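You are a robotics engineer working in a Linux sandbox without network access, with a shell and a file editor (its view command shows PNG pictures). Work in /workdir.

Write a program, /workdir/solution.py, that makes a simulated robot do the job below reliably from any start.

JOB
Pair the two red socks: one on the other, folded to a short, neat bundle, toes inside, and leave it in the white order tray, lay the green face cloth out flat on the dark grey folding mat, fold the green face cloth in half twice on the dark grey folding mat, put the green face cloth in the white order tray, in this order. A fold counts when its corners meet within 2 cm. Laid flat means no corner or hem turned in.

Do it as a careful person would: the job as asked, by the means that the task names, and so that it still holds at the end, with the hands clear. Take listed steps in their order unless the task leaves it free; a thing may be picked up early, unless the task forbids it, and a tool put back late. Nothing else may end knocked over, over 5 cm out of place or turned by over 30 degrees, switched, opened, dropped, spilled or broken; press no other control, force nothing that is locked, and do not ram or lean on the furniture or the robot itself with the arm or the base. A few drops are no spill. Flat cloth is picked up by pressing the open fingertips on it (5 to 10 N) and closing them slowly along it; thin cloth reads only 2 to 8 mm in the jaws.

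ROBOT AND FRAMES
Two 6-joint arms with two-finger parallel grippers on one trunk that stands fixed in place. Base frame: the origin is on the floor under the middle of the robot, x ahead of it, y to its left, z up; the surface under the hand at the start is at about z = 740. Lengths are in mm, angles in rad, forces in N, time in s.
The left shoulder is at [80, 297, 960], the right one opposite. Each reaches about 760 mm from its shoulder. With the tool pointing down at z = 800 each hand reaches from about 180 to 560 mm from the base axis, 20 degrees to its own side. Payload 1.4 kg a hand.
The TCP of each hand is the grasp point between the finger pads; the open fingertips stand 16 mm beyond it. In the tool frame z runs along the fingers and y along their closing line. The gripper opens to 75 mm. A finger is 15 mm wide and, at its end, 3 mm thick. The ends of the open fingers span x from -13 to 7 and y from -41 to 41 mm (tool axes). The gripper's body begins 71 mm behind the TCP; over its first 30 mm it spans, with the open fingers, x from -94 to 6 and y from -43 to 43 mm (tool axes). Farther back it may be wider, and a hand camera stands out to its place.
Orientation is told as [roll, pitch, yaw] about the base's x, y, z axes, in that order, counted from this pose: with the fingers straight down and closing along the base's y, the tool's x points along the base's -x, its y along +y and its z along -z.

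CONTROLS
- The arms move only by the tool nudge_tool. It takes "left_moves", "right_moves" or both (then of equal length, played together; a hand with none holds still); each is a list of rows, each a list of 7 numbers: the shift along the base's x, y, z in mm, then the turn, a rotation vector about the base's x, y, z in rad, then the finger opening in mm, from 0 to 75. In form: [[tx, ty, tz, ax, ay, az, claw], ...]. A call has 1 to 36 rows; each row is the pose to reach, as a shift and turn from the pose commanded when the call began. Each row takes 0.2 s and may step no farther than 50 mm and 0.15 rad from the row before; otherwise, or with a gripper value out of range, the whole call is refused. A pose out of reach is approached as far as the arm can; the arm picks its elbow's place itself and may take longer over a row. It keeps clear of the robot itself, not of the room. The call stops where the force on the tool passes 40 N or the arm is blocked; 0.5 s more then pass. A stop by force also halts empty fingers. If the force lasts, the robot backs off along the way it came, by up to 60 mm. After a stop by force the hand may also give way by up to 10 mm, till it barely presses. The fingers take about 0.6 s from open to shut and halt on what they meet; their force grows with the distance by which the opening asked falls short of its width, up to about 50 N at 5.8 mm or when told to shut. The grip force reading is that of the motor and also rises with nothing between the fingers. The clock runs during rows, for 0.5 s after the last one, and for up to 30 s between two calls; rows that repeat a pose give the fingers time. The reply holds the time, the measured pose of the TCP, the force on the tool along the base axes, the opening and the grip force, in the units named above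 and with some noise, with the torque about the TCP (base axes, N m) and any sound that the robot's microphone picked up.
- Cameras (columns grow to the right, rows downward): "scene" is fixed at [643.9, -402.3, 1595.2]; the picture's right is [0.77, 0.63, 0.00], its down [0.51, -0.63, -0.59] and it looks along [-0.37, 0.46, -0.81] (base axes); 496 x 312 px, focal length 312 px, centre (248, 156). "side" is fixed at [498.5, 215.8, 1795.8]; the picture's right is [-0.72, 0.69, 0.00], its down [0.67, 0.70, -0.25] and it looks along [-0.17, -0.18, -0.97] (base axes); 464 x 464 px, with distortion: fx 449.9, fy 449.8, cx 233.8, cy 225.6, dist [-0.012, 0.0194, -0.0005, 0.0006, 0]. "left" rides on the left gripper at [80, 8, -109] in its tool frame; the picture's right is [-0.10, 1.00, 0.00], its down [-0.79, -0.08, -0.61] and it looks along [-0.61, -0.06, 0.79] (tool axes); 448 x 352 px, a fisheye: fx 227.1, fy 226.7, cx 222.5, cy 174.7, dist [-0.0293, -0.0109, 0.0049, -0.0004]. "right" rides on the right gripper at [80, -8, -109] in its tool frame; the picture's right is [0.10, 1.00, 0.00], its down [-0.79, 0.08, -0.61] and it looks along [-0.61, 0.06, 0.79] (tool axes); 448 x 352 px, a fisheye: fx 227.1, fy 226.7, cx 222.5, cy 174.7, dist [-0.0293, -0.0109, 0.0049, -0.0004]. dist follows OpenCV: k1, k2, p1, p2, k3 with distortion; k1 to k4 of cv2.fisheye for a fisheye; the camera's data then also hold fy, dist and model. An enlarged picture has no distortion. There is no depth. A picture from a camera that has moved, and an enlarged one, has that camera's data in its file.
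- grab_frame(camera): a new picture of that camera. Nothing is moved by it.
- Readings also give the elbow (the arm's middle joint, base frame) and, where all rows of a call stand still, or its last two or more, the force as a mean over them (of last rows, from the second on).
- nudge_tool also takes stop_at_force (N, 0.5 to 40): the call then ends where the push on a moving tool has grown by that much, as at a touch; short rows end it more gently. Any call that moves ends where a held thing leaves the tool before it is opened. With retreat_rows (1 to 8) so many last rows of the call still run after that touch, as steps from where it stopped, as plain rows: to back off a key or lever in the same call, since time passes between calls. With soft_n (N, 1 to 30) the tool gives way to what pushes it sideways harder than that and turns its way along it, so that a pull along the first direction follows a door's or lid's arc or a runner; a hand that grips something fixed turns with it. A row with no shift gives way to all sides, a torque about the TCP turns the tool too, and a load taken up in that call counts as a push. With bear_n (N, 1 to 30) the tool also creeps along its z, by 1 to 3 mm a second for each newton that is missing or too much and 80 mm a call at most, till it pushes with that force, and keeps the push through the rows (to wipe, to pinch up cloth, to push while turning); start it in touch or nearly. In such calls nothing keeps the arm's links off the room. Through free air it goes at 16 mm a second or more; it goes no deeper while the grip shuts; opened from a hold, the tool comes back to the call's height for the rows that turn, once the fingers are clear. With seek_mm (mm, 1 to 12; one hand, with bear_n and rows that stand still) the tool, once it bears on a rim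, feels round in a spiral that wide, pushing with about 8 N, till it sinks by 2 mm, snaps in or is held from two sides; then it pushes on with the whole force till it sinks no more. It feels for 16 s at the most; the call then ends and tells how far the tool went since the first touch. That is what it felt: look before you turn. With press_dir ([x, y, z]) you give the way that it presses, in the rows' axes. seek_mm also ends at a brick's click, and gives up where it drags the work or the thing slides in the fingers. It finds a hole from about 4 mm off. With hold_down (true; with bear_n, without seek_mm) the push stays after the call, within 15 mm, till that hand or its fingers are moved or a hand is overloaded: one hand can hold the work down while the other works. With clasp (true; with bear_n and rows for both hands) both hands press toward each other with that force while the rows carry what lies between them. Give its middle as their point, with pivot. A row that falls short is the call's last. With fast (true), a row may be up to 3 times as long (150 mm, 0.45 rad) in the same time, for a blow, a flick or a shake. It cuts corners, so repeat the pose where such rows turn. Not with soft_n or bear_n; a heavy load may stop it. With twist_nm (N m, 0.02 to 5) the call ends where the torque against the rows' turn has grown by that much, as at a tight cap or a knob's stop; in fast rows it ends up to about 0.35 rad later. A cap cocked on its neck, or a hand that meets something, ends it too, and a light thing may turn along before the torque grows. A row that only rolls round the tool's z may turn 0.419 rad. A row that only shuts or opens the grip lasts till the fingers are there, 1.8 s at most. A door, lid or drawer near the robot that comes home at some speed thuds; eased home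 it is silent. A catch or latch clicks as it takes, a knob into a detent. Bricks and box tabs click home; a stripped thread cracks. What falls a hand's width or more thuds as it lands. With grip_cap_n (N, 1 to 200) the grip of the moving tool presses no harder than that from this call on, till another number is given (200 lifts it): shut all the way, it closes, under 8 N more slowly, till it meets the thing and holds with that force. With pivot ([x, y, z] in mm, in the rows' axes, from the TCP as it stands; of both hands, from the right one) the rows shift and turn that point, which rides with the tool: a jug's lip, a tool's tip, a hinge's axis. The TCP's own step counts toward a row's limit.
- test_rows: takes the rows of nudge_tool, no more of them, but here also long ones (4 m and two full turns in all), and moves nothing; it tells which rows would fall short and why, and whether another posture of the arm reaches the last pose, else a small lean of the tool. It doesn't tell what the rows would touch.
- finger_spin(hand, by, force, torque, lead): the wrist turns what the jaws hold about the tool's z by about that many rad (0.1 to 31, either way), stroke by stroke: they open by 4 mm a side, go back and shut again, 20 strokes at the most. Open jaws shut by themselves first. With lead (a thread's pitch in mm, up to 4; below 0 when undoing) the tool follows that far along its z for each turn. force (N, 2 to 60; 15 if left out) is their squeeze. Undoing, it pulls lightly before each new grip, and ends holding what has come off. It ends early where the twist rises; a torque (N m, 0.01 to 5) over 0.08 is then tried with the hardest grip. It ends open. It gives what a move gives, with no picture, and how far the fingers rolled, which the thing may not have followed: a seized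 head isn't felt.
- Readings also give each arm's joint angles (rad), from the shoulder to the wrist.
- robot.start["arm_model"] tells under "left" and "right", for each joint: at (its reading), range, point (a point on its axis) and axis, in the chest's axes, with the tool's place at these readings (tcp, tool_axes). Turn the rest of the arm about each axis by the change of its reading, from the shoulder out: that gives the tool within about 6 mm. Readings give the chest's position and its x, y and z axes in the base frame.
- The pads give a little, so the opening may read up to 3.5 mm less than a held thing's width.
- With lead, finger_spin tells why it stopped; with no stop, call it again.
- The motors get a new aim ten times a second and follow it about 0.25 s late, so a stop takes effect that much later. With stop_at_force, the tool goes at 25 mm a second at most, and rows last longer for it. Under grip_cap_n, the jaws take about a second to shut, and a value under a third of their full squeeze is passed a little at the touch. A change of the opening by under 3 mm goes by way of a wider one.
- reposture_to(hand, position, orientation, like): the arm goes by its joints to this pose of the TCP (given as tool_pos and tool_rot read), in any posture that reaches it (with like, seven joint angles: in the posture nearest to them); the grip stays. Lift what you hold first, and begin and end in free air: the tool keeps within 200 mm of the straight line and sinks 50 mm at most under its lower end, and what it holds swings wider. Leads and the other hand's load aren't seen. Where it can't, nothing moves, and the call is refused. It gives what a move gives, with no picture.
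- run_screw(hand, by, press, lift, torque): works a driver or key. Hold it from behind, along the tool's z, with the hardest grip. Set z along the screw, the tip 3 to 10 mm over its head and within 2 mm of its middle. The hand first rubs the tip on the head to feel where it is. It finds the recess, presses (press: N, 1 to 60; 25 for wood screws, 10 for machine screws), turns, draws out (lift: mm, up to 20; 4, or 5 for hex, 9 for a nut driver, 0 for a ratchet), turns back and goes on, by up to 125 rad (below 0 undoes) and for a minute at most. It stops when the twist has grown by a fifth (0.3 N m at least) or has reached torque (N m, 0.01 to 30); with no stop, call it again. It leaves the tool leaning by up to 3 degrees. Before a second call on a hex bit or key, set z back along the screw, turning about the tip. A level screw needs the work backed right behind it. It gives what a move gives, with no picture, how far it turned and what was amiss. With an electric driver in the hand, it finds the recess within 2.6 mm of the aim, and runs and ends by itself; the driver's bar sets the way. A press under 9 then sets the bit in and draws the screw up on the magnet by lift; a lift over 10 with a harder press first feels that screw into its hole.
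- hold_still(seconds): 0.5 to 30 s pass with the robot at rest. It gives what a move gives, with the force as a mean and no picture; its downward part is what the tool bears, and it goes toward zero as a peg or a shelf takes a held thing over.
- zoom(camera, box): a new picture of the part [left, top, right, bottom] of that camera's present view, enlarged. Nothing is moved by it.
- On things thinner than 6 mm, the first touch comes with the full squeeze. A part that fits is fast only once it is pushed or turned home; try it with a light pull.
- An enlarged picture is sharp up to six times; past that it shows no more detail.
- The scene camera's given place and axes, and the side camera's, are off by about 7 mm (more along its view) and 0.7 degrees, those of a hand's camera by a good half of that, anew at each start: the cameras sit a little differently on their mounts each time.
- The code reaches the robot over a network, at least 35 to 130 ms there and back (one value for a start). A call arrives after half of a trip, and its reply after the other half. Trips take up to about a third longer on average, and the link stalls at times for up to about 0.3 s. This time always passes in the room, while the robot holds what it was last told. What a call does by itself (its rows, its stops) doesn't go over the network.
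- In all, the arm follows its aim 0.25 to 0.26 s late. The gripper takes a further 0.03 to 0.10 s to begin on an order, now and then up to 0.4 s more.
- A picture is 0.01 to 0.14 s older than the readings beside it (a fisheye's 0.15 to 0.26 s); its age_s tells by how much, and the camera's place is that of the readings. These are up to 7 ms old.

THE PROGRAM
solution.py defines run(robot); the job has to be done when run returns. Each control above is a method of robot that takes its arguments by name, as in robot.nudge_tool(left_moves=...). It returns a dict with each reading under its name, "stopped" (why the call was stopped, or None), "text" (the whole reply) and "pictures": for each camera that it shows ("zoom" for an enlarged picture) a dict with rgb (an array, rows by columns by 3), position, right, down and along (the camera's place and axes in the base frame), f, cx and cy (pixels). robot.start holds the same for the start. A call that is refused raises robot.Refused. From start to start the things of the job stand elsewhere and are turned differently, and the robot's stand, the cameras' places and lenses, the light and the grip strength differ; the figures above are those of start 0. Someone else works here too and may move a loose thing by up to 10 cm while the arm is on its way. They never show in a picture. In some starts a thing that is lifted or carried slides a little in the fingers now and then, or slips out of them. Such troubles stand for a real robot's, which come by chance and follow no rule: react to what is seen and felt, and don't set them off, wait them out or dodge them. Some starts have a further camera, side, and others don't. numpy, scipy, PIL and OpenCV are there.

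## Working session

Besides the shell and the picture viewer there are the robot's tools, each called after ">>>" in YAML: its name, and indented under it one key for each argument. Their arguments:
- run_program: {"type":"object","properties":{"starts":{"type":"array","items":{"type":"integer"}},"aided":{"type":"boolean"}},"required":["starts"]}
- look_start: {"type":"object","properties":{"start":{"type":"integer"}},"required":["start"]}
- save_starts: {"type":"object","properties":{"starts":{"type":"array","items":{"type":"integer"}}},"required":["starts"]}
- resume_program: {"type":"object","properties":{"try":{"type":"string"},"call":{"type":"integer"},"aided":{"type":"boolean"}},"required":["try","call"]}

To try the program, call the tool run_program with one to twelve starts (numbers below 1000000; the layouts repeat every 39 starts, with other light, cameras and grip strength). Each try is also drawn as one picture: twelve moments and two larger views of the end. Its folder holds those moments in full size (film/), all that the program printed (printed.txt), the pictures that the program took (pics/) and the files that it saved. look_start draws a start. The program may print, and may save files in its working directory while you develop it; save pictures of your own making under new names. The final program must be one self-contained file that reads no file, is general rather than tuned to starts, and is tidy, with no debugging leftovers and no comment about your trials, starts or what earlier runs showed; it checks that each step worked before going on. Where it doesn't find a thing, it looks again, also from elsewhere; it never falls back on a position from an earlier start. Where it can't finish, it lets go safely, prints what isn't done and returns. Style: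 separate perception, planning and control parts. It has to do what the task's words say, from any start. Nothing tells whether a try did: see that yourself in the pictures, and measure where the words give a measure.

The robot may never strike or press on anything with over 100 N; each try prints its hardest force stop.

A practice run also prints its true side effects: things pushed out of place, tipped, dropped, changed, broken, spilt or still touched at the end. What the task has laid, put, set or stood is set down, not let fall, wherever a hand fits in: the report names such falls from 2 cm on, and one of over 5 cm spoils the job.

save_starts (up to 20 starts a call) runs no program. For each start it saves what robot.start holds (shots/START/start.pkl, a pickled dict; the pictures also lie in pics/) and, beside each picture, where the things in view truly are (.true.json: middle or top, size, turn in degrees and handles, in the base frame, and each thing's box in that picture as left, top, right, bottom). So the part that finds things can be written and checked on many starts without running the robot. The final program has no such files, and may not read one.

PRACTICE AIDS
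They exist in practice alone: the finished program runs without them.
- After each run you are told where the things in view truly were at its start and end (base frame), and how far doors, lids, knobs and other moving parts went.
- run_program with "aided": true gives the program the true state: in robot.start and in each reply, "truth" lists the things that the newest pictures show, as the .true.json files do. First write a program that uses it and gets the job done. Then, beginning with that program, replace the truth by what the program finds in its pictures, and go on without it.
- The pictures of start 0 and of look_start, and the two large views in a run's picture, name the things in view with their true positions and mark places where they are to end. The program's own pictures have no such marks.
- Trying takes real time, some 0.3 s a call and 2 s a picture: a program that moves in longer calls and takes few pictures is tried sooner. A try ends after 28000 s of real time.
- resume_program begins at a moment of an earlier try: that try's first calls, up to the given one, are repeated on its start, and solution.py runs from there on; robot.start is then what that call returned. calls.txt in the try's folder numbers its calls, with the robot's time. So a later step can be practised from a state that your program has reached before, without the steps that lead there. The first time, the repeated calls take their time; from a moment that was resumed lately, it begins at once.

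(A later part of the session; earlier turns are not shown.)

```bash
cd /workdir; cat src/p4_plan.py
```

```text
# ======================================================================================
# Planning: where the hands can go
# ======================================================================================

YAWS = np.radians(np.arange(-180, 180, 5.0))
LEANS = np.arange(-0.49, 0.71, 0.07)

WORK_AREA = Grid((220, -380), (620, 450), 20.0)
CAMERA = np.array([80.0, 0.0, -109.0])      # in the tool frame
CLEAR_VIEW = 0.235                          # the middle of what a hand's camera sees past the fingers, off their line

Grip = namedtuple("Grip", "p yaw lean tilt")    # a pose of the fingertips
Wish = namedtuple("Wish", "p yaws tilt span")   # a point for one finger, a cost for each yaw, the way to the other finger
Plan = namedtuple("Plan", "cost first last")    # each hand's Grip for taking and for setting down
NO_PLAN = Plan(np.inf, None, None)


def cheapest(plans):
    return min(plans, key=lambda plan: plan.cost, default=NO_PLAN)


def tip_pose(grip):
    return Pose(np.asarray(grip.p, float), turn(grip.tilt) @ tool_axes(grip.yaw, grip.lean))


def tilted(way, angle):
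    """The turn that tips the top of a hand toward the way."""
    return level(left_of(way)) * angle


def skews(way):
    """For each yaw, the angle from the way to the closing line."""
    return wrap(YAWS + np.pi / 2 - heading(way), np.pi)


def closing_along(way, weight, most=np.pi):
    """A cost for each yaw that favours a closing line along the way."""
    return np.where(np.abs(skews(way)) < most, weight * skews(way) ** 2, np.inf)


class Space:
    """Finds poses that the arms reach, clear of the robot, of each other, of the bench and of the tray."""

    def __init__(self, chains):
        self.chains = chains
        self.tray = None
        self.caution = 8.0      # the least room between a finger and the tray

    def _off_robot(self, balls):
        """Distance from the beam that carries the arms and from the shoulders on it."""
        x, y, z = np.moveaxis(balls[..., :10, :], -1, 0)
        beam = length(np.maximum(np.stack([x - 168, np.abs(y) - 470, z - 935], -1), 0))
        shoulder = length(np.stack([x - 60, np.abs(y) - 300, z - 960], -1)) - 80
        return (np.minimum(beam, shoulder) - Kinematics.RADII[:10]).min(-1)

    def _off_bench(self, balls):
        balls, radii = balls[..., 1:9, :], Kinematics.RADII[1:9]
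        floor = MAT_Z + TRAY_HEIGHT * (self.tray.margin(balls) > -radii - 10)
        return (balls[..., 2] - radii - floor).min(-1)

    def _off_tray(self, tip, span):
        """Distance of the open fingers' lower parts from the tray's wall."""
        outer = np.sign(tip.R[..., :2, 1] @ span)[..., None, None]
        below_rim = MAT_Z + TRAY_HEIGHT + 3 - tip.p[2]
        sides = np.array([[x, y, -up] for up in (0, below_rim) for x in (-10 - up / 4, 10) for y in (-4, length(span) + 4)])
        sides = np.where([False, True, False], outer * sides, sides)
        inside = self.tray.margin(tip.p + sides @ np.swapaxes(tip.R, -1, -2))
        return np.maximum(inside.min(-1) - TRAY_WALL, -inside.max(-1))

    def eased(self, hand, tool):
        """The pose itself or, where the arm cannot take it, one close by."""
        chain = self.chains[hand]
        inward = unit((chain.base - tool.p) * [1, 1, 0])
        roll = chain.solve(tool)[2]
        tool = Pose(tool.p, tool.R @ turn(UP * (np.clip(roll, 0.1 - chain.most_roll, chain.most_roll - 0.1) - roll)))
        tilts = turn(np.multiply.outer(sorted(np.arange(-25, 65) * 0.02, key=abs), np.cross(UP, inward))) @ tool.R
        points = tool.p + (tool.R - tilts) @ TIP
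        for pull in range(0, 200, 5):
            _, slack, roll = chain.solve(Pose(points + pull * inward, tilts), as_read=True)
            fits = (slack > 0.07) & (np.abs(roll) < chain.most_roll - 0.02)
            if fits.any():
                tool = Pose(points[fits.argmax()] + pull * inward, tilts[fits.argmax()])
                break
        for _ in range(20):
            lack = -self._off_robot(chain.balls(tool))
            if lack < 1:
                break
            tool = Pose(tool.p + [lack, 0, 0], tool.R)
        return tool

    def relaxed(self, hand, tip):
        """The pose's point, or one nearer to the shoulder where the arm is bent enough for its readings to be true."""
        chain = self.chains[hand]
        points = tip.p + np.outer(np.arange(0, 41, 5), unit((chain.base - tip.p) * [1, 1, 0]))
        return points[np.minimum(chain.solve(tool_at(Pose(points, tip.R)))[1], 0.28).argmax()]

    def costs(self, hand, wish):
        """The cost of meeting the wish, for each yaw and lean; infinite where it cannot be done."""
        chain, (point, R) = self.chains[hand], tip_pose(Grip(wish.p, *np.meshgrid(YAWS, LEANS, indexing="ij"), wish.tilt))
        tool = tool_at(Pose(point, R))
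        outward = unit((tool.p - chain.base) * [1, 1, 0])
        strays = (25 * UP, -8 * UP, level(wish.span) / 2 + 6 * outward - 14 * UP)
        slack = np.min([chain.solve(Pose(tool.p + stray, R))[1] for stray in strays], axis=0)
        slack = np.minimum(slack, chain.most_roll - 0.15 - np.abs(chain.solve(tool)[2]))
        balls = chain.balls(tool)
        room = np.min([self._off_robot(balls), self._off_bench(balls) - 14,
                       self._off_tray(Pose(point, R), wish.span) - self.caution], axis=0)
        cost = (LEANS - 0.1) ** 2 + 0.3 * np.exp(-np.maximum(slack, 0) / 0.12) + 0.3 * np.exp(-np.maximum(room, 0) / 12)
        return np.where((slack > 0.1) & (room > 0), cost + wish.yaws[:, None], np.inf)

    def hold(self, wishes):
        """The best Grips that meet each hand's wish, and their cost."""
        options = {}
        for hand, wish in wishes.items():
            cost = self.costs(hand, wish)
            best = np.argsort(cost, axis=None)[:120 if len(wishes) > 1 else 1]
            yaws, leans = np.unravel_index(best, cost.shape)
            options[hand] = (cost[yaws, leans], Grip(wish.p, YAWS[yaws], LEANS[leans], wish.tilt))
        total = next(iter(options.values()))[0]
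        if len(wishes) > 1:
            left, right = (self.chains[hand].balls(tool_at(tip_pose(options[hand][1]))) for hand in wishes)
            apart = np.array([(length(one[:, None, None] - right) - Kinematics.RADII[:, None, None]
                               - Kinematics.RADII).min((0, 2)) for one in left])
            total = np.add.outer(*(cost for cost, _ in options.values()))
            total = np.where(apart > 0, total + 0.6 * np.exp(-np.maximum(apart, 0) / 15), np.inf)
        chosen = np.unravel_index(total.argmin(), total.shape)
        return {hand: grip._replace(yaw=grip.yaw[k], lean=grip.lean[k])
                for (hand, (_, grip)), k in zip(options.items(), chosen)}, total.min()

    def carry(self, picks, places, ends, stiffness=3.0):
        """A Plan for taking something as the picks wish and setting it down as the places do.

        For each hand and each yaw of taking, ends holds the yaw of setting down that wrings the thing least.
        """
        wrung = {hand: stiffness * (YAWS - end[:, None]) ** 2 for hand, end in ends.items()}
        later = {hand: (self.costs(hand, wish).min(1) + wrung[hand]).min(1) for hand, wish in places.items()}
        first, cost = self.hold({hand: wish._replace(yaws=wish.yaws + later[hand]) for hand, wish in picks.items()})
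        if np.isinf(cost):
            return NO_PLAN
        last, more = self.hold({hand: wish._replace(yaws=wish.yaws + wrung[hand][YAWS == first[hand].yaw][0])
                                for hand, wish in places.items()})
        return Plan(cost + more, first, last)

    def parking(self, hand, lens):
        """The pose of an idle hand: beside the work or, where it would hide that from the camera, high above it."""
        beside = Pose(np.array([260, 500 * SIDE[hand], 940]), tool_axes(0.0))
        rays = unit(at_height(WORK_AREA.xy, MAT_Z) - lens)[..., None, :]
        hidden = (length(np.cross(rays, self.chains[hand].balls(tool_at(beside)) - lens)) < Kinematics.RADII).any(-1)
        return beside if hidden.mean() < 0.03 else Pose(np.array([330, 400 * SIDE[hand], 1230]), tool_axes(0.0, 1.3))

    def lookout(self, outline):
        """The hand, and the pose of its fingertips, whose camera shows the outline best from above."""
        yaws, tilts = np.meshgrid(YAWS, np.arange(0, 0.9, 0.05))
        middle = at_height(Rect.around(outline).centre, MAT_Z)
        distance = np.maximum(260, 2.9 * (np.abs(direction(yaws) @ (outline - middle[:2]).T).max(-1) + 22))
        lens = CAMERA + np.multiply.outer(distance, [-np.sin(CLEAR_VIEW), 0, np.cos(CLEAR_VIEW)])
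        hand = HANDS[int(middle[1] < 0)]
        chain = self.chains[hand]
        R = turn(np.multiply.outer(tilts, np.cross(unit((middle - chain.base) * [1, 1, 0]), UP)))
        R = R @ tool_axes(yaws, -CLEAR_VIEW)
        tool = Pose(middle - (R @ lens[..., None])[..., 0], R)
        _, slack, roll = chain.solve(tool)
        fits = (slack > 0.12) & (np.abs(roll) < chain.most_roll - 0.25) & (self._off_robot(chain.balls(tool)) > 20)
        cost = tilts + distance / 500 + 0.03 * np.abs(yaws) + 10 * ~fits
        k = np.unravel_index(cost.argmin(), cost.shape)
        return hand, Pose(tool.p[k] + R[k] @ TIP, R[k])


# ======================================================================================
# Planning: taking fabric by an edge
# ======================================================================================

# A point on a fabric's edge, the way that leads off the fabric there, and the share of its tilt that a hand takes it with.
Edge = namedtuple("Edge", "p out tilt", defaults=(1.0,))

# One finger stands depth inside the edge and the other margin outside it, the hand tipped outward by tilt and
# turned by skew at most; closing, they move inward by lead. With all the layers in them, the jaws read at least thick.
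# The edge is carried over an arch that is sag lower than the fabric allows, and let go at height, tipped by back.
Style = namedtuple("Style", "depth margin tilt sag height back thick lead skew", defaults=(THINNEST, 8.0, 0.6))
LAYING = Style(24, 9, 0.08, 0, 755, 0.4)
FIRST_FOLD = Style(24, 9, 0.1, 12, 756, 0.3, skew=0.2)
SECOND_FOLD = Style(22, 12, 0.15, 20, 762, 0.55, 2.9)
PACKET = Style(43, 10, 0.25, 0, 760, 0.45, 4.2, 3)
SOCK = Style(20, 9, 0.1, 0, 760, 0.3)
TOE_FOLD = Style(30, 12, 0.15, 8, 768, 0.3, 2.4)
CUFF_FOLD = Style(32, 12, 0.15, 4, 780, 0.4, 2.4)
BUNDLE = Style(40, 14, 0.17, 0, 764, 0.3, 4.2)

EdgePlan = namedtuple("EdgePlan", "cost first last style edges goals")


def dearer(plan, by):
    return plan._replace(cost=plan.cost + by)


def plan_edges(space, style, edges, goals, twist=None, stiffness=3.0):
    """How each hand takes its edge and brings it to its goal, where it is tipped less if it must be.

    The fabric is turned by twist on the way or, with no twist given, folded over, which mirrors the grip.
    """
    if twist is None:
        ends = {hand: YAWS + wrap(heading(goals[hand].out) - heading(edge.out), np.pi) - 2 * skews(edge.out)
                for hand, edge in edges.items()}
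    else:
        ends = dict.fromkeys(edges, YAWS + twist)
    picks = {hand: Wish(at_height(p - style.depth * out, MAT_Z), closing_along(out, 2.0, style.skew),
                        tilted(out, share * style.tilt), (style.depth + style.margin) * out)
             for hand, (p, out, share) in edges.items()}
    best = NO_PLAN
    for less in (0, 0.5, 1):
        if best.cost > 2 * less:
            back = (1 - less) * style.back
            places = {hand: Wish(at_height(p - style.depth * out, style.height), closing_along(out, 0.5),
                                 tilted(out, back), 22 * out) for hand, (p, out, _) in goals.items()}
            plan = EdgePlan(*space.carry(picks, places, ends, stiffness), style._replace(back=back), edges, goals)
            best = cheapest([best, dearer(plan, 2 * less)])
    return best


def plan_one_hand(space, style, edge, goal, twist=None, stiffness=3.0):
    """The best way for either hand to bring the edge to the goal."""
    return cheapest(plan_edges(space, style, {hand: edge}, {hand: goal}, twist, stiffness) for hand in HANDS)


def arch(first, last, top, count=8):
    """Poses along a pointed arch from one grip to another."""
    poses = []
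    for angle in np.linspace(0, np.pi, count + 1)[1:]:
        share = (1 - np.cos(angle)) / 2
        rise = top * (np.sin(angle) + 1 - abs(np.cos(angle))) / 2
        p, *attitude = (a + share * (b - a) for a, b in zip(first, last))
        poses.append(tip_pose(Grip(p + rise * UP, *attitude)))
    return poses


# ======================================================================================
# Planning: the socks
# ======================================================================================

def toe_edge(sock, angle=0.0):
    """The edge at the toe, or so far round the toe's curve toward the sole."""
    ahead = -sock.at(0)[1]
    out = turned(ahead, angle * np.sign(left_of(ahead) @ sock.bulge))
    return Edge(sock.toe + (out - ahead) * sock.width / 2, out)


def cuff_edge(sock, sideways=False):
    """The edge at the cuff's end, or close to it on the side away from the heel."""
    way = sock.at(sock.size)[1]
    out = -left_of(way) * np.sign(left_of(way) @ sock.bulge)
    return Edge(sock.cuff - 24 * way + out * sock.width / 2, out) if sideways else Edge(sock.cuff, way)


def plan_stack(space, socks):
    """Both hands take one sock at its ends and lay it on the other. Returns the plan and the lower sock."""
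    best = (NO_PLAN, None)
    for angle, sideways, (upper, lower) in product((0, 0.35, 0.7, -0.7, -1.57), (False, True), permutations(socks)):
        twist = wrap(heading(lower.cuff - lower.toe) - heading(upper.cuff - upper.toe))
        hands = HANDS if lower.toe[1] > lower.cuff[1] else HANDS[::-1]
        edges, goals = ({hand: (toe_edge(sock, angle), cuff_edge(sock, sideways))[hands.index(hand)] for hand in HANDS}
                        for sock in (upper, lower))
        awkward = 2 * abs(angle) + sideways + abs(lower.heel[0] - 450) / 60
        awkward += max(0, space.tray.margin(lower.points).max() + 35) / 10
        if awkward < best[0].cost and abs(twist) < 1.6 and goals["left"].p[1] - goals["right"].p[1] > 100:
            plan = dearer(plan_edges(space, SOCK, edges, goals, twist), awkward)
            best = (plan, lower) if plan.cost < best[0].cost else best
    return best


def plan_toe_fold(space, pair):
    """The toes are laid just past the heels."""
    crease, onward = (pair.at(pair.size - share * SOCK_LENGTH)[0] for share in (0.68, 0.36))
    way = unit(onward - crease)
    return plan_one_hand(space, TOE_FOLD, toe_edge(pair), Edge(crease + (length(pair.toe - crease) - 10) * way, way))


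def plan_cuff_fold(space, pair):
    """The cuffs are laid over the toes, right up to the first fold."""
    way = unit(pair.toe - pair.at(0.45 * pair.size)[0])
    return cheapest(dearer(plan_one_hand(space, style, cuff_edge(pair), Edge(pair.toe + 8 * way, way)), cramped)
                    for cramped, style in ((0, CUFF_FOLD), (0.4, CUFF_FOLD._replace(margin=6, tilt=0.03))))


def plan_spread(space, sight, sock, others, mat, chance):
    """One hand takes a sock by an end, or else by any edge, and lays it out across a free part of the mat."""
    way = direction(chance.uniform(-np.pi, np.pi))
    plans = []
    for edge, side, doubt in ((toe_edge(sock), -1, 0.2), (cuff_edge(sock), 1, 0), (Edge(sight.rim(way), way), 1, 3)):
        doubt += chance.normal(0, 0.3)
        for x in range(-120, 121, 60):
            lane = np.linspace(mat.centre + [x, 130 * side], mat.centre + [x, -150 * side], 8)
            crowded = max(0, 100 - cKDTree(others).query(lane)[0].min()) if len(others) else 0
            goal = Edge(lane[0], unit(lane[0] - lane[-1]))
            plan = plan_one_hand(space, SOCK, edge, goal, wrap(heading(goal.out) - heading(edge.out)))
            plans.append(dearer(plan, doubt + crowded / 10 + abs(lane[0, 0] - 430) / 300))
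    return cheapest(plans)


def plan_bundle(space, bundle, side):
    """A hand takes all layers of the bundle on the given side and lays it as far back in the tray as it reaches."""
    tray, best = space.tray, NO_PLAN
    for back, angle in product(range(95, -61, -15), (0, 0.6, -0.6)):
        out, awkward = turned(side, angle), (95 - back) / 30 + 3 * abs(angle)
        edge = Edge(bundle.rim(out), out)
        for way in (-tray.axes[0], -tray.axes[1], tray.axes[1]):
            if awkward < best.cost:
                goal = Edge(tray.centre + back * tray.axes[0] + length(edge.p - bundle.centre) * way, way)
                plan = plan_edges(space, BUNDLE, {"left": edge}, {"left": goal}, wrap(heading(way) - heading(out)))
                best = cheapest([best, dearer(plan, awkward + 0.2 * (1 - way @ out))])
    return best


# ======================================================================================
# Planning: the face cloth
# ======================================================================================

# The inner layer of the second fold takes the shorter way round, and so comes out longer than the outer one.
# The first fold makes up for that: it lays the upper hem this far toward the right side, which stays where it is.
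INNER_LEAD = 8.0


def hem_at(corner, out):
    """The point close to a corner on that one of its two hems which faces most the given way."""
    normal, along = max(permutations([turned(-corner.inward, sign * np.pi / 4) for sign in (-1, 1)]),
                        key=lambda hems: hems[0] @ out)
    return Edge(corner.p - 16 * along, normal)


def plan_draw(space, heap, goal, leading, chance):
    """One hand takes the heap by a corner, best by one that lies the leading way, or else by any edge."""
    options = [(2 + chance.random(), Edge(heap.rim(way), way)) for way in direction(chance.uniform(0, 7) + np.arange(6))]
    for corner, sign in product(find_corners(heap.outline), (-1, 1)):
        cost = chance.normal(0, 0.1) - 0.3 * corner.score - (corner.p - heap.centre) @ leading / 28000
        options.append((cost, hem_at(corner, sign * left_of(corner.inward))))
    best = NO_PLAN
    for cost, edge in sorted(options, key=lambda option: option[0]):
        if cost < best.cost:
            plan = plan_one_hand(space, LAYING, edge, goal, wrap(heading(goal.out) - heading(edge.out)), 0.1)
            best = cheapest([best, plan._replace(cost=cost + 0.5 * plan.cost)])
    return best


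def plan_drag(space, heap, place, chance):
    """The heap is drawn across the middle of its place."""
    way = unit(place.centre - heap.centre)
    return plan_draw(space, heap, Edge(place.centre + 115 * way, way), place.centre - heap.centre, chance)


def plan_shake_out(space, heap, place, chance):
    """The heap is hung up, so that it falls open, and laid down toward the robot."""
    return plan_draw(space, heap, Edge(place.centre - 150 * place.axes[0], -place.axes[0]), np.zeros(2), chance)


def plan_lift(space, heap, place, chance):
    """Two grips, best at neighbouring corners, by which the cloth is hung up and laid on its place."""
    pairs = []
    for left, right in permutations(find_corners(heap.outline), 2):
        line = left.p - right.p
        span, aside = length(line) / CLOTH_SIDE, (heap.outline - left.p) @ left_of(unit(line))
        if 0.63 < span < 1.08 and line[1] > 60:
            cost = min(aside.max(), -aside.min()) / 60 - left.score - right.score - 0.7 * span
            cost += 0.2 * (np.pi / 2 - heading(line)) ** 2 + max(0, 130 - line[1]) / 60 + chance.normal(0, 0.07)
            pairs.append((cost, left, right, -left_of(unit(line)) * np.sign(aside.max() + aside.min())))
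    goals = {hand: Edge(place.centre + [-CLOTH_SIDE / 2 - 4, 123 * SIDE[hand]] @ place.axes, -place.axes[0])
             for hand in HANDS}
    best = NO_PLAN
    for cost, left, right, out in sorted(pairs, key=lambda pair: pair[0])[:8]:
        if cost < best.cost:
            plan = plan_edges(space, LAYING, {"left": hem_at(left, out), "right": hem_at(right, out)}, goals,
                              np.pi / 2 - heading(left.p - right.p), 0.4)
            best = cheapest([best, plan._replace(cost=cost + 0.3 * plan.cost)])
    return best


def plan_second_fold(space, corners):
    """One hand lays the left short side on the right one, so that the crease, the spine, faces the tray."""
    taken, other = corners[2:].mean(0), corners[:2].mean(0)
    out = unit(taken - other)
    return plan_one_hand(space, SECOND_FOLD, Edge(taken, out), Edge(other + INNER_LEAD / 3 * out, -out))


def corner_edge(corner, out, aside, angle):
    """The edge close to a corner on the hem that faces out; with an angle, it is taken across the corner."""
    return Edge(corner - (16 - 20 * angle) * aside, np.cos(angle) * out + np.sin(angle) * aside)


def plan_first_fold(space, corners):
    """Both hands lay the far hem on the near one. They take it as squarely as they can reach it."""
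    near_right, far_right, far_left, near_left = corners
    out = unit(far_left + far_right - near_left - near_right)
    edges, goals, extra = {}, {}, 0
    for hand, far, near in (("left", far_left, near_left), ("right", far_right, near_right)):
        best, aside = (np.inf, 0, None, None), SIDE[hand] * left_of(out)
        for awkward, angle, tilt, inset in ((0, 0, 1, 0), (0.06, 0.2, 1, 0), (0.18, 0.35, 1, 0), (0.45, 0.5, 1, 0),
                                            (0.6, 0.35, 0.4, 0), (0.9, 0.5, 0.4, 0), (1, 0, 1, 18), (1.3, 0.6, 0, 0)):
            if awkward + 0.1 < best[0]:
                edge = corner_edge(far - inset * aside, out, aside, angle)._replace(tilt=tilt)
                goal = corner_edge(near - inset * aside - INNER_LEAD * left_of(out), -out, aside, angle)
                cost = awkward + plan_edges(space, FIRST_FOLD, {hand: edge}, {hand: goal}).cost
                best = (cost, awkward, edge, goal) if cost < best[0] else best
        if np.isinf(best[0]):
            return NO_PLAN
        extra, edges[hand], goals[hand] = extra + best[1], *best[2:]
    return dearer(plan_edges(space, FIRST_FOLD, edges, goals), extra)


def plan_folds(space, corners):
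    """The plan of the first fold, with the cost of both."""
    half = np.array([corners[0], corners[:2].mean(0), corners[2:].mean(0), corners[3]])
    later = plan_second_fold(space, half).cost
    return dearer(plan_first_fold(space, corners), later) if np.isfinite(later) else NO_PLAN


def cloth_place(space, mat):
    """The square on the mat, clear of the tray, where the cloth is folded most easily, and what that costs."""
    def badness(square):
        rim = np.concatenate([np.linspace(a, b, 12) for a, b in zip(square.corners, np.roll(square.corners, 1, 0))])
        return (max(0, 4 - mat.margin(rim).min()) / 8 + max(0, 36 + space.tray.margin(rim).max()) / 8
                + abs(square.x - 420) / 150 + abs(square.y - mat.y) / 60)

    squares = (Rect(*(mat.centre + shift), mat.yaw, CLOTH_SIDE, CLOTH_SIDE)
               for shift in product(range(-76, 61, 6), range(-96, 25, 8)))
    squares = sorted(squares, key=badness)
    least, best = badness(squares[0]) + 7, (squares[0], np.inf)
    for square in squares[:140]:
        if badness(square) + 0.8 < least:
            cost = plan_folds(space, square._replace(long=CLOTH_SIDE + 8, wide=CLOTH_SIDE + 8).corners).cost
            if badness(square) + cost < least:
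                least, best = badness(square) + cost, (square, cost)
    return best


def plan_packet(space, corners):
    """A hand takes the folded cloth by its spine, toward the loose hems, and draws it across the tray's near end."""
    tray, along = space.tray, unit(corners[2] - corners[3])
    edge = Edge(corners[2:].mean(0) - 22 * along, left_of(along))
    goal = Edge(tray.centre + [84 - tray.long / 2, tray.wide / 2 - 28] @ tray.axes, tray.axes[1])
    return plan_one_hand(space, PACKET, edge, goal, wrap(heading(goal.out) - heading(edge.out)))
```

```bash
cd /workdir; cat src/p5_control.py src/p3_cloth.py src/p3_eyes.py
```

```text
# ======================================================================================
# Control
# ======================================================================================

STIFFNESS = np.array([70.0, 70.0, 70.0, 30.0, 30.0, 10.0]) * 1000      # of the joints, N mm / rad

Way = namedtuple("Way", "p R gap", defaults=(None, None, None))


def between(a, b, share):
    return Pose(a.p + share * (b.p - a.p), turn(share * turn_vector(b.R @ a.R.T)) @ a.R)


def rows_needed(a, b, step, twist):
    return max(length(b.p - a.p) / step, length(turn_vector(b.R @ a.R.T)) / twist, 0.1)


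class Arm:
    """One arm: its readings, its commanded pose, and both as true poses of the fingertips."""

    def __init__(self, hand, start):
        self.hand = hand
        self.chain = Kinematics(start["arm_model"][hand], np.array(start["chest position"]))
        self.calibration = None
        self.update(start)
        self.command, self.gap, self.sunk = self.read, 75.0, np.zeros(6)

    def update(self, reply):
        rotation = Rotation.from_euler("xyz", reply[self.hand + "_tool_rot"]).as_matrix()
        self.read = Pose(np.array(reply[self.hand + "_tool_pos"]), rotation @ tool_axes(0))
        self.jacobian = self.chain.jacobian(self.read)
        self.opening, self.push = reply[self.hand + "_finger_gap"], reply[self.hand + "_contact_force"][2]

    def _true_tip(self, tool):
        if self.calibration:
            tool = self.calibration.true_tool(self.hand, tool, self.chain.jacobian(tool))
        return Pose(tool.p + tool.R @ TIP, tool.R)

    @property
    def tip(self):
        """Where the fingertips are."""
        return self._true_tip(self.read)

    @property
    def aim(self):
        """Where the fingertips are told to be."""
        return self._true_tip(self.command)

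    def command_for(self, tip):
        command = tool = tool_at(tip)
        for _ in range(2 if self.calibration else 0):
            shift, twist = self.calibration.tool_error(self.hand, self.chain.jacobian(command))
            command = Pose(tool.p - shift, twist.T @ tool.R)
        return command

    def give(self, force):
        """The shift and turn by which the command must lead the tool to push straight down so hard."""
        push = -force * UP
        return self.jacobian @ (self.jacobian.T @ np.r_[push, np.cross(self.read.R @ TIP, push)] / STIFFNESS)


class Body:
    """Moves the hands and takes pictures, all in the calibrated frame."""

    def __init__(self, robot):
        self.robot = robot
        self.arms = {hand: Arm(hand, robot.start) for hand in HANDS}
        self.space = Space({hand: arm.chain for hand, arm in self.arms.items()})
        self.plain = {name: View(picture) for name, picture in robot.start["pictures"].items()}
        self.fixed = sorted(self.plain.keys() - HANDS, key=lambda name: self.plain[name].axes[2, 2])   # steepest first
        self.parks = {hand: self.space.parking(hand, self.plain[self.fixed[0]].position) for hand in HANDS}
        self.calibration = None

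    def use(self, calibration):
        self.calibration = calibration
        for hand, arm in self.arms.items():
            arm.calibration, arm.chain.shift = calibration, calibration.arm_shift(hand)

    def _play(self, rows, **options):
        """Plays rows of (commanded pose, opening) for each hand."""
        for first in range(0, len(next(iter(rows.values()))), 36):
            moves = {}
            for hand in rows:
                start = self.arms[hand].command
                moves[hand + "_moves"] = [np.r_[pose.p - start.p, turn_vector(pose.R @ start.R.T), gap].tolist()
                                          for pose, gap in rows[hand][first:first + 36]]
            try:
                reply = self.robot.nudge_tool(**moves, **options)
            except self.robot.Refused as refusal:
                raise Setback(refusal) from None
            problem = reply["stopped"] or next((key for key in reply if "out of reach" in key), None)
            for hand, arm in self.arms.items():
                arm.update(reply)
                if hand in rows:
                    arm.command, arm.gap = rows[hand][first:first + 36][-1]
                    if problem:
                        arm.command, arm.sunk = arm.read, np.zeros(6)
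            if problem:
                blocked = "force" in problem or "blocked" in problem
                raise (Blocked if blocked else OutOfReach if "reach" in problem else Setback)(problem)

    def move(self, ways, speed=220.0, rest=0):
        """Leads each hand through its list of Ways, in step with the other; what a Way omits is kept."""
        rows = {hand: [(self.arms[hand].command, self.arms[hand].gap)] for hand in ways}
        aims = {hand: self.arms[hand].aim for hand in ways}
        legs = list(zip(*ways.values()))
        for leg, leg_speed in zip(legs, np.broadcast_to(speed, len(legs))):
            spans = {}
            for hand, way in zip(ways, leg):
                aims[hand] = Pose(aims[hand].p if way.p is None else np.asarray(way.p, float),
                                  aims[hand].R if way.R is None else way.R)
                start, gap = rows[hand][-1]
                goal = self.space.eased(hand, self.arms[hand].command_for(aims[hand]))
                spans[hand] = (start, goal, gap, gap if way.gap is None else way.gap)
            count = int(np.ceil(max(max(rows_needed(a, b, 0.2 * leg_speed, 0.13), abs(to - gap) / leg_speed * 5)
                                    for a, b, gap, to in spans.values())))
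            for share in np.arange(1, count + 1) / count:
                poses = {hand: self.space.eased(hand, between(a, b, share)) for hand, (a, b, _, _) in spans.items()}
                pieces = int(np.ceil(max(rows_needed(rows[hand][-1][0], poses[hand], 49, 0.147) for hand in ways)))
                for hand, (_, _, gap, to) in spans.items():
                    last = rows[hand][-1][0]
                    rows[hand] += [(between(last, poses[hand], (k + 1) / pieces), gap + share * (to - gap))
                                   for k in range(pieces)]
        self._play({hand: r[1:] + r[-1:] * rest for hand, r in rows.items()})

    def shift(self, shifts, gap=None, **options):
        self.move({hand: [Way(self.arms[hand].aim.p + shift, None, gap)] for hand, shift in shifts.items()}, **options)

    def close_in(self, targets, tries=1):
        """Goes on by what the fingertips still lack of the targets, which makes up for the soft joints."""
        for _ in range(tries):
            self.shift({hand: target - self.arms[hand].tip.p for hand, target in targets.items()}, speed=100)
            if all(length((target - self.arms[hand].tip.p)[:2]) < 3 for hand, target in targets.items()):
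                return

    def press(self, force, hands, gap=None, rows=2, slides=None, **options):
        """Sets the downward push of the soft arms and leads the fingers to the gap."""
        plan = {}
        for hand in hands:
            arm = self.arms[hand]
            give = arm.give(force) - arm.sunk
            arm.sunk = arm.sunk + give
            plan[arm] = (give + np.r_[slides[hand] if slides else (0, 0), 0, 0, 0, 0], arm.gap if gap is None else gap)
            rows = max(rows, int(np.ceil(length(give[:3]) / 20)))
        self._play({arm.hand: [(Pose(arm.command.p + give[:3] * k / rows + UP * ((rows - k) % 2) * 1.5,
                                     turn(give[3:] * k / rows) @ arm.command.R), arm.gap + (to - arm.gap) * k / rows)
                               for k in range(1, rows + 1)] for arm, (give, to) in plan.items()}, **options)

    def wait(self, seconds):
        reply = self.robot.hold_still(seconds=seconds)
        for arm in self.arms.values():
            arm.update(reply)

    def _in_turn(self, ways, points, far_first):
        """Moves hands that work close to each other one after the other."""
        if len(ways) == 1 or points["left"][1] - points["right"][1] > 200:
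            self.move(ways, rest=2)
            return
        for hand in sorted(ways, key=lambda hand: points[hand][0], reverse=far_first):
            self.move({hand: ways[hand]}, rest=2)

    def hover(self, grips, gap, height=75.0):
        """Brings the open hands over their grips."""
        ways = {}
        for hand, grip in grips.items():
            p, tip = self.arms[hand].aim.p, tip_pose(grip)
            ways[hand] = [Way(at_height(p, max(p[2], 850))), Way(at_height(tip.p, 860), tip.R, gap),
                          Way(self.space.relaxed(hand, Pose(tip.p + height * UP, tip.R)), tip.R)]
        self._in_turn(ways, {hand: grip.p for hand, grip in grips.items()}, True)

    def touch(self, grips, force=6.0):
        """Presses the open fingertips on the fabric."""
        ends = {hand: grip.p + UP * (np.abs(tip_pose(grip).R[2, :2]) @ [6, self.arms[hand].gap / 2])
                for hand, grip in grips.items()}
        self.move({hand: [Way(end + 21 * UP, tip_pose(grips[hand]).R)] for hand, end in ends.items()}, rest=1)
        self.close_in(ends)
        if any(self.arms[hand].tip.p[2] > MAT_Z + 30 for hand in grips):
            raise Blocked("the fingers have met something")
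        self.press(force, grips)
        too_hard = [hand for hand in grips if self.arms[hand].push > force + 9]
        if too_hard:
            self.shift(dict.fromkeys(too_hard, 3 * UP))

    def pinch(self, slides, force=6.0):
        """Closes the pressed fingertips slowly along the fabric, then firms the grip and eases the push."""
        with suppress(OutOfReach):
            self.press(force, slides, 0, 7, slides, grip_cap_n=200)
        with suppress(OutOfReach):
            self.press(0, slides, grip_cap_n=45)

    def holds(self, hand, thick=THINNEST):
        return self.arms[hand].gap == 0 and self.arms[hand].opening > thick

    def check_hold(self, hands):
        if not all(map(self.holds, hands)):
            raise Setback("the fabric is not in the fingers")

    def park(self, hands=HANDS):
        """Swings the empty hands up and aside, out of the cameras' way; hands that block each other step apart."""
        for _ in range(5):
            places = {hand: self.arms[hand].aim.p for hand in hands}
            with suppress(Setback):
                self._in_turn({hand: [Way(at_height(p, max(p[2], 850))), Way(*self.parks[hand], 40)]
                               for hand, p in places.items()}, places, False)
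                return
            for hand in hands:
                with suppress(Setback):
                    self.shift({hand: np.array([-15, 45 * SIDE[hand], 30])})

    def let_go(self):
        """Sets down on the mat whatever the hands hold, and parks them."""
        holding = [hand for hand in HANDS if self.holds(hand)]
        if len(holding) < len(HANDS):
            empty = [hand for hand in HANDS if hand not in holding]
            with suppress(Setback):
                self.shift(dict.fromkeys(empty, 2 * UP), gap=40)
            self.park(empty)
        for _ in range(3 if holding else 0):
            with suppress(Setback):
                self.move({hand: self._way_down(hand) for hand in holding}, speed=150, rest=1)
                break
        if holding:
            with suppress(Setback):
                self.shift(dict.fromkeys(holding, 2 * UP), gap=45, speed=100)
            self.park(holding)

    def _way_down(self, hand):
        """The way to the nearest point well on the mat and off the tray; what hangs from the hand trails."""
        mat, p = self.calibration.mat, self.arms[hand].tip.p
        spots = Grid(mat.centre - 130, mat.centre + 130, 10.0).xy.reshape(-1, 2)
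        spots = spots[self.space.tray.margin(spots) < -60]
        spot = spots[length(spots - p[:2] + [0.4 * (p[2] - MAT_Z), 0]).argmin()]
        over = max(p[2], 930) if self.space.tray.margin(p) > -20 else p[2]
        return [Way(at_height(p, over)), Way(at_height((p[:2] + spot) / 2, over)), Way(at_height(spot, min(p[2], MAT_Z + 20)))]

    def _true(self, camera, view):
        if not self.calibration:
            return view
        arm = self.arms.get(camera)
        return self.calibration.true_view(camera, view, *((arm.read, arm.jacobian) if arm else ()))

    def raw_picture(self, camera):
        return View(self.robot.grab_frame(camera=camera)["pictures"][camera])

    def picture(self, camera):
        return self._true(camera, self.raw_picture(camera))

    def raw_close_up(self, camera, points, wide=None):
        """An enlarged picture that holds the points; for a hand's camera, its present wide view is needed."""
        wide = wide or self._true(camera, self.plain[camera])
        pixels, size = wide.pixels(points), np.array(wide.rgb.shape[1::-1])
        low, high = np.clip(pixels.min(0), 0, size - 20), np.clip(pixels.max(0), 20, size)
        box = np.r_[low, np.maximum(high, low + 20)].round().astype(int).tolist()
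        return View(self.robot.zoom(camera=camera, box=box)["pictures"]["zoom"])

    def close_up(self, camera, points, wide=None):
        return self._true(camera, self.raw_close_up(camera, points, wide))


# ======================================================================================
# Perception: the face cloth
# ======================================================================================

Corner = namedtuple("Corner", "p inward angle score")


def evenly(outline, step=1.0):
    """A closed outline, smoothed a little and sampled at equal steps."""
    points = ndimage.gaussian_filter1d(outline, 1.2, axis=0, mode="wrap")
    points = np.vstack([points, points[:1]])
    along = np.r_[0, np.cumsum(length(np.diff(points, axis=0)))]
    return np.stack([np.interp(np.arange(0, along[-1], step), along, values) for values in points.T], -1)


def find_corners(outline):
    """The outline's outward bends, each scored by how much it looks like a corner of the cloth."""
    def bend(reach):
        return wrap(heading(np.roll(outline, -reach, 0) - outline) - heading(outline - np.roll(outline, reach, 0)))

    sharp = bend(8) + bend(18)
    corners = []
    for peak in np.nonzero((sharp == ndimage.maximum_filter1d(sharp, 25, mode="wrap")) & (sharp > 0.9))[0]:
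        lines, runs = [], []
        for sign in (-1, 1):
            side = outline[(peak + sign * np.arange(4, 150)) % len(outline)]
            way = np.linalg.svd(side[:24] - side[:24].mean(0))[2][0]
            way = way * np.sign(way @ (side[23] - side[0]))
            astray = np.abs((side - side[:24].mean(0)) @ left_of(way)) > 1.5 + 0.08 * np.arange(len(side))
            lines.append((side[:24].mean(0), way))
            runs.append(astray.argmax() if astray.any() else len(side))
        (a, way_a), (b, way_b) = lines
        angle = np.arccos(np.clip(way_a @ way_b, -1, 1))
        point, blunt = outline[peak], 10.0
        if 0.3 < angle < 2.6:
            crossing = a + way_a * np.linalg.solve(np.c_[way_a, -way_b], b - a)[0]
            blunt = length(crossing - point)
            point = crossing if blunt < 6 else point
        score = np.exp(-((angle - np.pi / 2) / 0.4) ** 2 - (max(blunt - 2.5, 0) / 3) ** 2)
        corners.append(Corner(point, unit(way_a + way_b), angle, score * np.prod(1 - np.exp(-np.array(runs) / 35))))
    return corners


class Sight:
    """One thing as a picture shows it, mapped onto the plane that it lies in."""

    def __init__(self, grid, top, mask, z, colour):
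        self.grid, self.top, self.mask, self.z, self.colour = grid, top, ndimage.binary_fill_holes(mask), z, colour
        self.alike = (self.mask | colour(top)).astype(np.float32)
        self.outline = evenly(grid.outline(self.mask))
        self.points = grid.xy[self.mask]
        self.centre = self.points.mean(0)
        self.area = len(self.points) * grid.cell ** 2

    def covers(self, xy):
        """Whether the thing, or another of its colour, covers the points."""
        columns, rows = np.moveaxis(self.grid.cells(xy), -1, 0)
        return ndimage.map_coordinates(self.alike, [rows, columns], order=1)

    def rim(self, way):
        """The point of the outline that lies the given way from the centre."""
        return self.outline[(unit(self.outline - self.centre) @ way).argmax()]

    def shade(self):
        """Brightness against its surroundings within the thing, as a log ratio; creases show dark."""
        inside = cv2.erode(self.mask.astype(np.uint8), np.ones((7, 7))).astype(np.float32)
        light = np.log(colours(self.top, 1.0)[2])
        around = cv2.GaussianBlur(light * inside, (0, 0), 14) / (cv2.GaussianBlur(inside, (0, 0), 14) + 1e-6)
        return (light - around) * inside


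def four_corners(outline):
    """The four-sided figure that the outline's straight sides make, anticlockwise from the near right."""
    corners = Rect.around(outline).corners
    corners = np.roll(corners, -np.argmin(unit(corners - np.roll(corners, -1, 0))[:, 0]), 0)
    for _ in range(2):
        ends = []
        for a, b in zip(corners, np.roll(corners, -1, 0)):
            way = unit(b - a)
            along, aside = (outline - a) @ way, (outline - a) @ left_of(way)
            side = (np.abs(aside) < 25) & (along > 15) & (along < length(b - a) - 15)
            if side.sum() < 10:
                return corners
            slope, offset = np.polyfit(along[side], aside[side], 1)
            ends.append((a + offset * left_of(way), way + slope * left_of(way)))
        corners = np.array([p + u * np.linalg.solve(np.c_[u, -v], q - p)[0]
                            for (p, u), (q, v) in zip(ends, ends[-1:] + ends[:-1])])
    return corners


def is_folded(sight, corners, folds, slack=0.0):
    """Whether the cloth lies smooth, in the shape that it has after so many true folds."""
    sides = length(corners - np.roll(corners, -1, 0))
    cut_off = cKDTree(sight.outline).query(corners)[0].max()
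    if folds == 0:
        return sides.min() > 265 and np.ptp(sides) < 13 and cut_off < 10 and (sight.shade() < -0.08).sum() < 900
    deep, wide = sides[::2], sides[1::2]
    if folds == 1:
        return 128 < deep.min() and deep.max() < 150 and 265 < wide.min() and wide.max() < 303 and cut_off < 14
    return 134 - slack < sides.min() and sides.max() < 164 + slack / 4 and cut_off < 15 + slack


def drift(view, sight, point, reach=27):
    """How far from the sight a hand's picture shows the thing around a point, and the share that still differs."""
    grid = Grid(point[:2] - 90, point[:2] + 90, 1.5)
    top = grid.warp(view, sight.z)
    seen = sight.colour(top)
    known = (length(grid.xy - point[:2]) < 85) & (view.pixels(at_height(grid.xy, sight.z))[..., 1] < 150)
    known &= top.max(2) > 0
    xy, seen = grid.xy[known], seen[known]

    def differs(shift):
        return np.abs(sight.covers(xy - shift) - seen).mean()

    best = np.zeros(2)
    for step in (reach / 3, reach / 9, reach / 27):
        best = min((best + step * np.array(s) for s in product(range(-2, 3), repeat=2)),
                   key=lambda shift: differs(shift) + 4e-5 * shift @ shift)
    return best, differs(best)


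# ======================================================================================
# Perception: looking for things
# ======================================================================================

LOOKOUTS = (("left", (270, 60, 1030)), ("right", (270, -220, 1030)), ("left", (270, 340, 1030)))


def box_points(low, high, height=0.0):
    return np.array(list(product((low[0], high[0]), (low[1], high[1]), (MAT_Z, MAT_Z + height))))


class Eyes:
    """Finds things on the bench: with the fixed cameras and, failing that, with a raised hand's camera."""

    def __init__(self, body):
        self.body = body
        self.doubted = False

    def _views(self):
        for camera in self.body.fixed:
            yield camera, self.body.picture(camera)
        for hand, place in LOOKOUTS:
            with suppress(Setback):
                self.body.move({hand: [Way(place, tool_axes(0.0, 0.25))]}, rest=4)
            view = self.body.picture(hand)
            self.body.park([hand])
            yield hand, view

    def calibrate(self):
        """Finds the mat and measures the cameras' and the hands' errors against it."""
        body, shots = self.body, []
        mat = next(filter(None, (find_mat(view) for _, view in self._views())), None)
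        if mat is None:
            raise Unfinished("the folding mat was not found")
        for camera in body.fixed:
            view = body.raw_close_up(camera, box_points(mat.corners.min(0) - 30, mat.corners.max(0) + 30))
            shots.append(Shot(camera, view))
        for ahead, aside, z, yaw, lean in ((-70, 150, 930, -0.3, 0.2), (-70, 160, 825, -0.8, 0.0),
                                           (-40, 130, 825, 0.5, 0.1), (90, 140, 830, -0.3, 0.5)):
            ways = {}
            for hand, arm in body.arms.items():
                reach = mat.centre + [ahead, aside * SIDE[hand]] - arm.chain.base[:2]
                place = arm.chain.base[:2] + unit(reach) * min(length(reach), 460 + 200 * lean)
                ways[hand] = [Way(at_height(place, z), tool_axes(yaw * SIDE[hand], lean))]
            with suppress(Setback):
                body.move(ways, rest=4)
            for hand, arm in body.arms.items():
                view = body.raw_picture(hand)
                tips = find_fingertips(view, arm.read, arm.opening)
                shots.append(Shot(hand, view, arm.read, arm.jacobian, tips, arm.opening))
        calibration = Calibration(body.plain, body.space.chains, mat)
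        calibration.fit(shots)
        body.use(calibration)
        body.park()

    def mat(self):
        """Looks for the mat again, in case it has been moved; it lies bare."""
        seen = find_mat(self.body.picture(self.body.fixed[0]))
        if seen and length(seen.centre - self.body.calibration.mat.centre) > 20:
            self.body.calibration.mat = seen

    def tray(self):
        """Finds the tray; the hands are empty."""
        for _, view in self._views():
            tray = find_tray(view, self.body.space.tray)
            if tray:
                self.body.space.tray = tray
                return tray
        raise Unfinished("the order tray was not found")

    def tray_shift(self):
        """How far the tray has been moved since it was last seen; the hands may be at work."""
        last = self.body.space.tray
        tray = find_tray(self.body.picture(self.body.fixed[0]), last)
        if tray is None or length(tray.centre - last.centre) < 12:
            return np.zeros(3)
        self.body.space.tray = tray
        return level(tray.centre - last.centre)

    def find(self, colour, name, z):
        """The Sights of the things of a colour, largest first, mapped at the height z."""
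        coarse = Grid(BENCH.low, BENCH.xy[-1, -1], 3.0)
        for camera, view in self._views():
            found = parts(colour(coarse.warp(view, z)), 400)
            if found:
                points = coarse.xy[np.any(found, 0)]
                low, high = points.min(0) - 25, points.max(0) + 25
                if camera not in HANDS:
                    view = self.body.close_up(camera, box_points(low, high, 15))
                grid = Grid(low, high, 1.0)
                top = grid.warp(view, z)
                found = parts(opened(colour(top), 3), 3000)
                if found:
                    return [Sight(grid, top, mask, z, colour) for mask in found]
        raise Unfinished(f"{name} could not be found")

    def from_above(self, sight):
        """The same thing as a hand's camera shows it from above, where nothing hides or distorts its outline."""
        body, (hand, pose) = self.body, self.body.space.lookout(sight.outline)
        grid = Grid(sight.outline.min(0) - 30, sight.outline.max(0) + 30, 1.0)
        body.move({hand: [Way(at_height(pose.p, max(pose.p[2], 920)), pose.R), Way(*pose)]}, speed=240, rest=3)
        wide = body.picture(hand)
        close = body.close_up(hand, at_height(sight.outline + 22 * unit(sight.outline - sight.centre), MAT_Z), wide)
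        body.park([hand])
        top = grid.warp(squared_up(close, wide, body.calibration.mat), sight.z)
        found = parts(opened(sight.colour(top), 3), 0.5 * sight.area)
        if not found:
            raise Setback("the fabric is not where it was")
        return Sight(grid, top, found[0], sight.z, sight.colour)

    def aimed(self, sight, grips):
        """The grips, corrected by what each hovering hand sees, where that is plain."""
        drifts = {hand: drift(self.body.picture(hand), sight, grip.p) for hand, grip in grips.items()}
        return {hand: grips[hand]._replace(p=grips[hand].p + level(shift) * (differs < 0.07 and length(shift) < 16))
                for hand, (shift, differs) in drifts.items()}

    def recheck(self, sight, grips):
        """The grips, corrected by what each hovering hand sees. A thing that has been moved is looked for anew."""
        drifts = {hand: drift(self.body.picture(hand), sight, grip.p) for hand, grip in grips.items()}
        self.doubted = not self.doubted and any(differs > 0.12 or length(shift) > 22 for shift, differs in drifts.values())
        if self.doubted:
            raise Setback("the fabric is not where it was")
        return {hand: grips[hand]._replace(p=grips[hand].p + level(shift) * (differs < 0.07))
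                for hand, (shift, differs) in drifts.items()}
```

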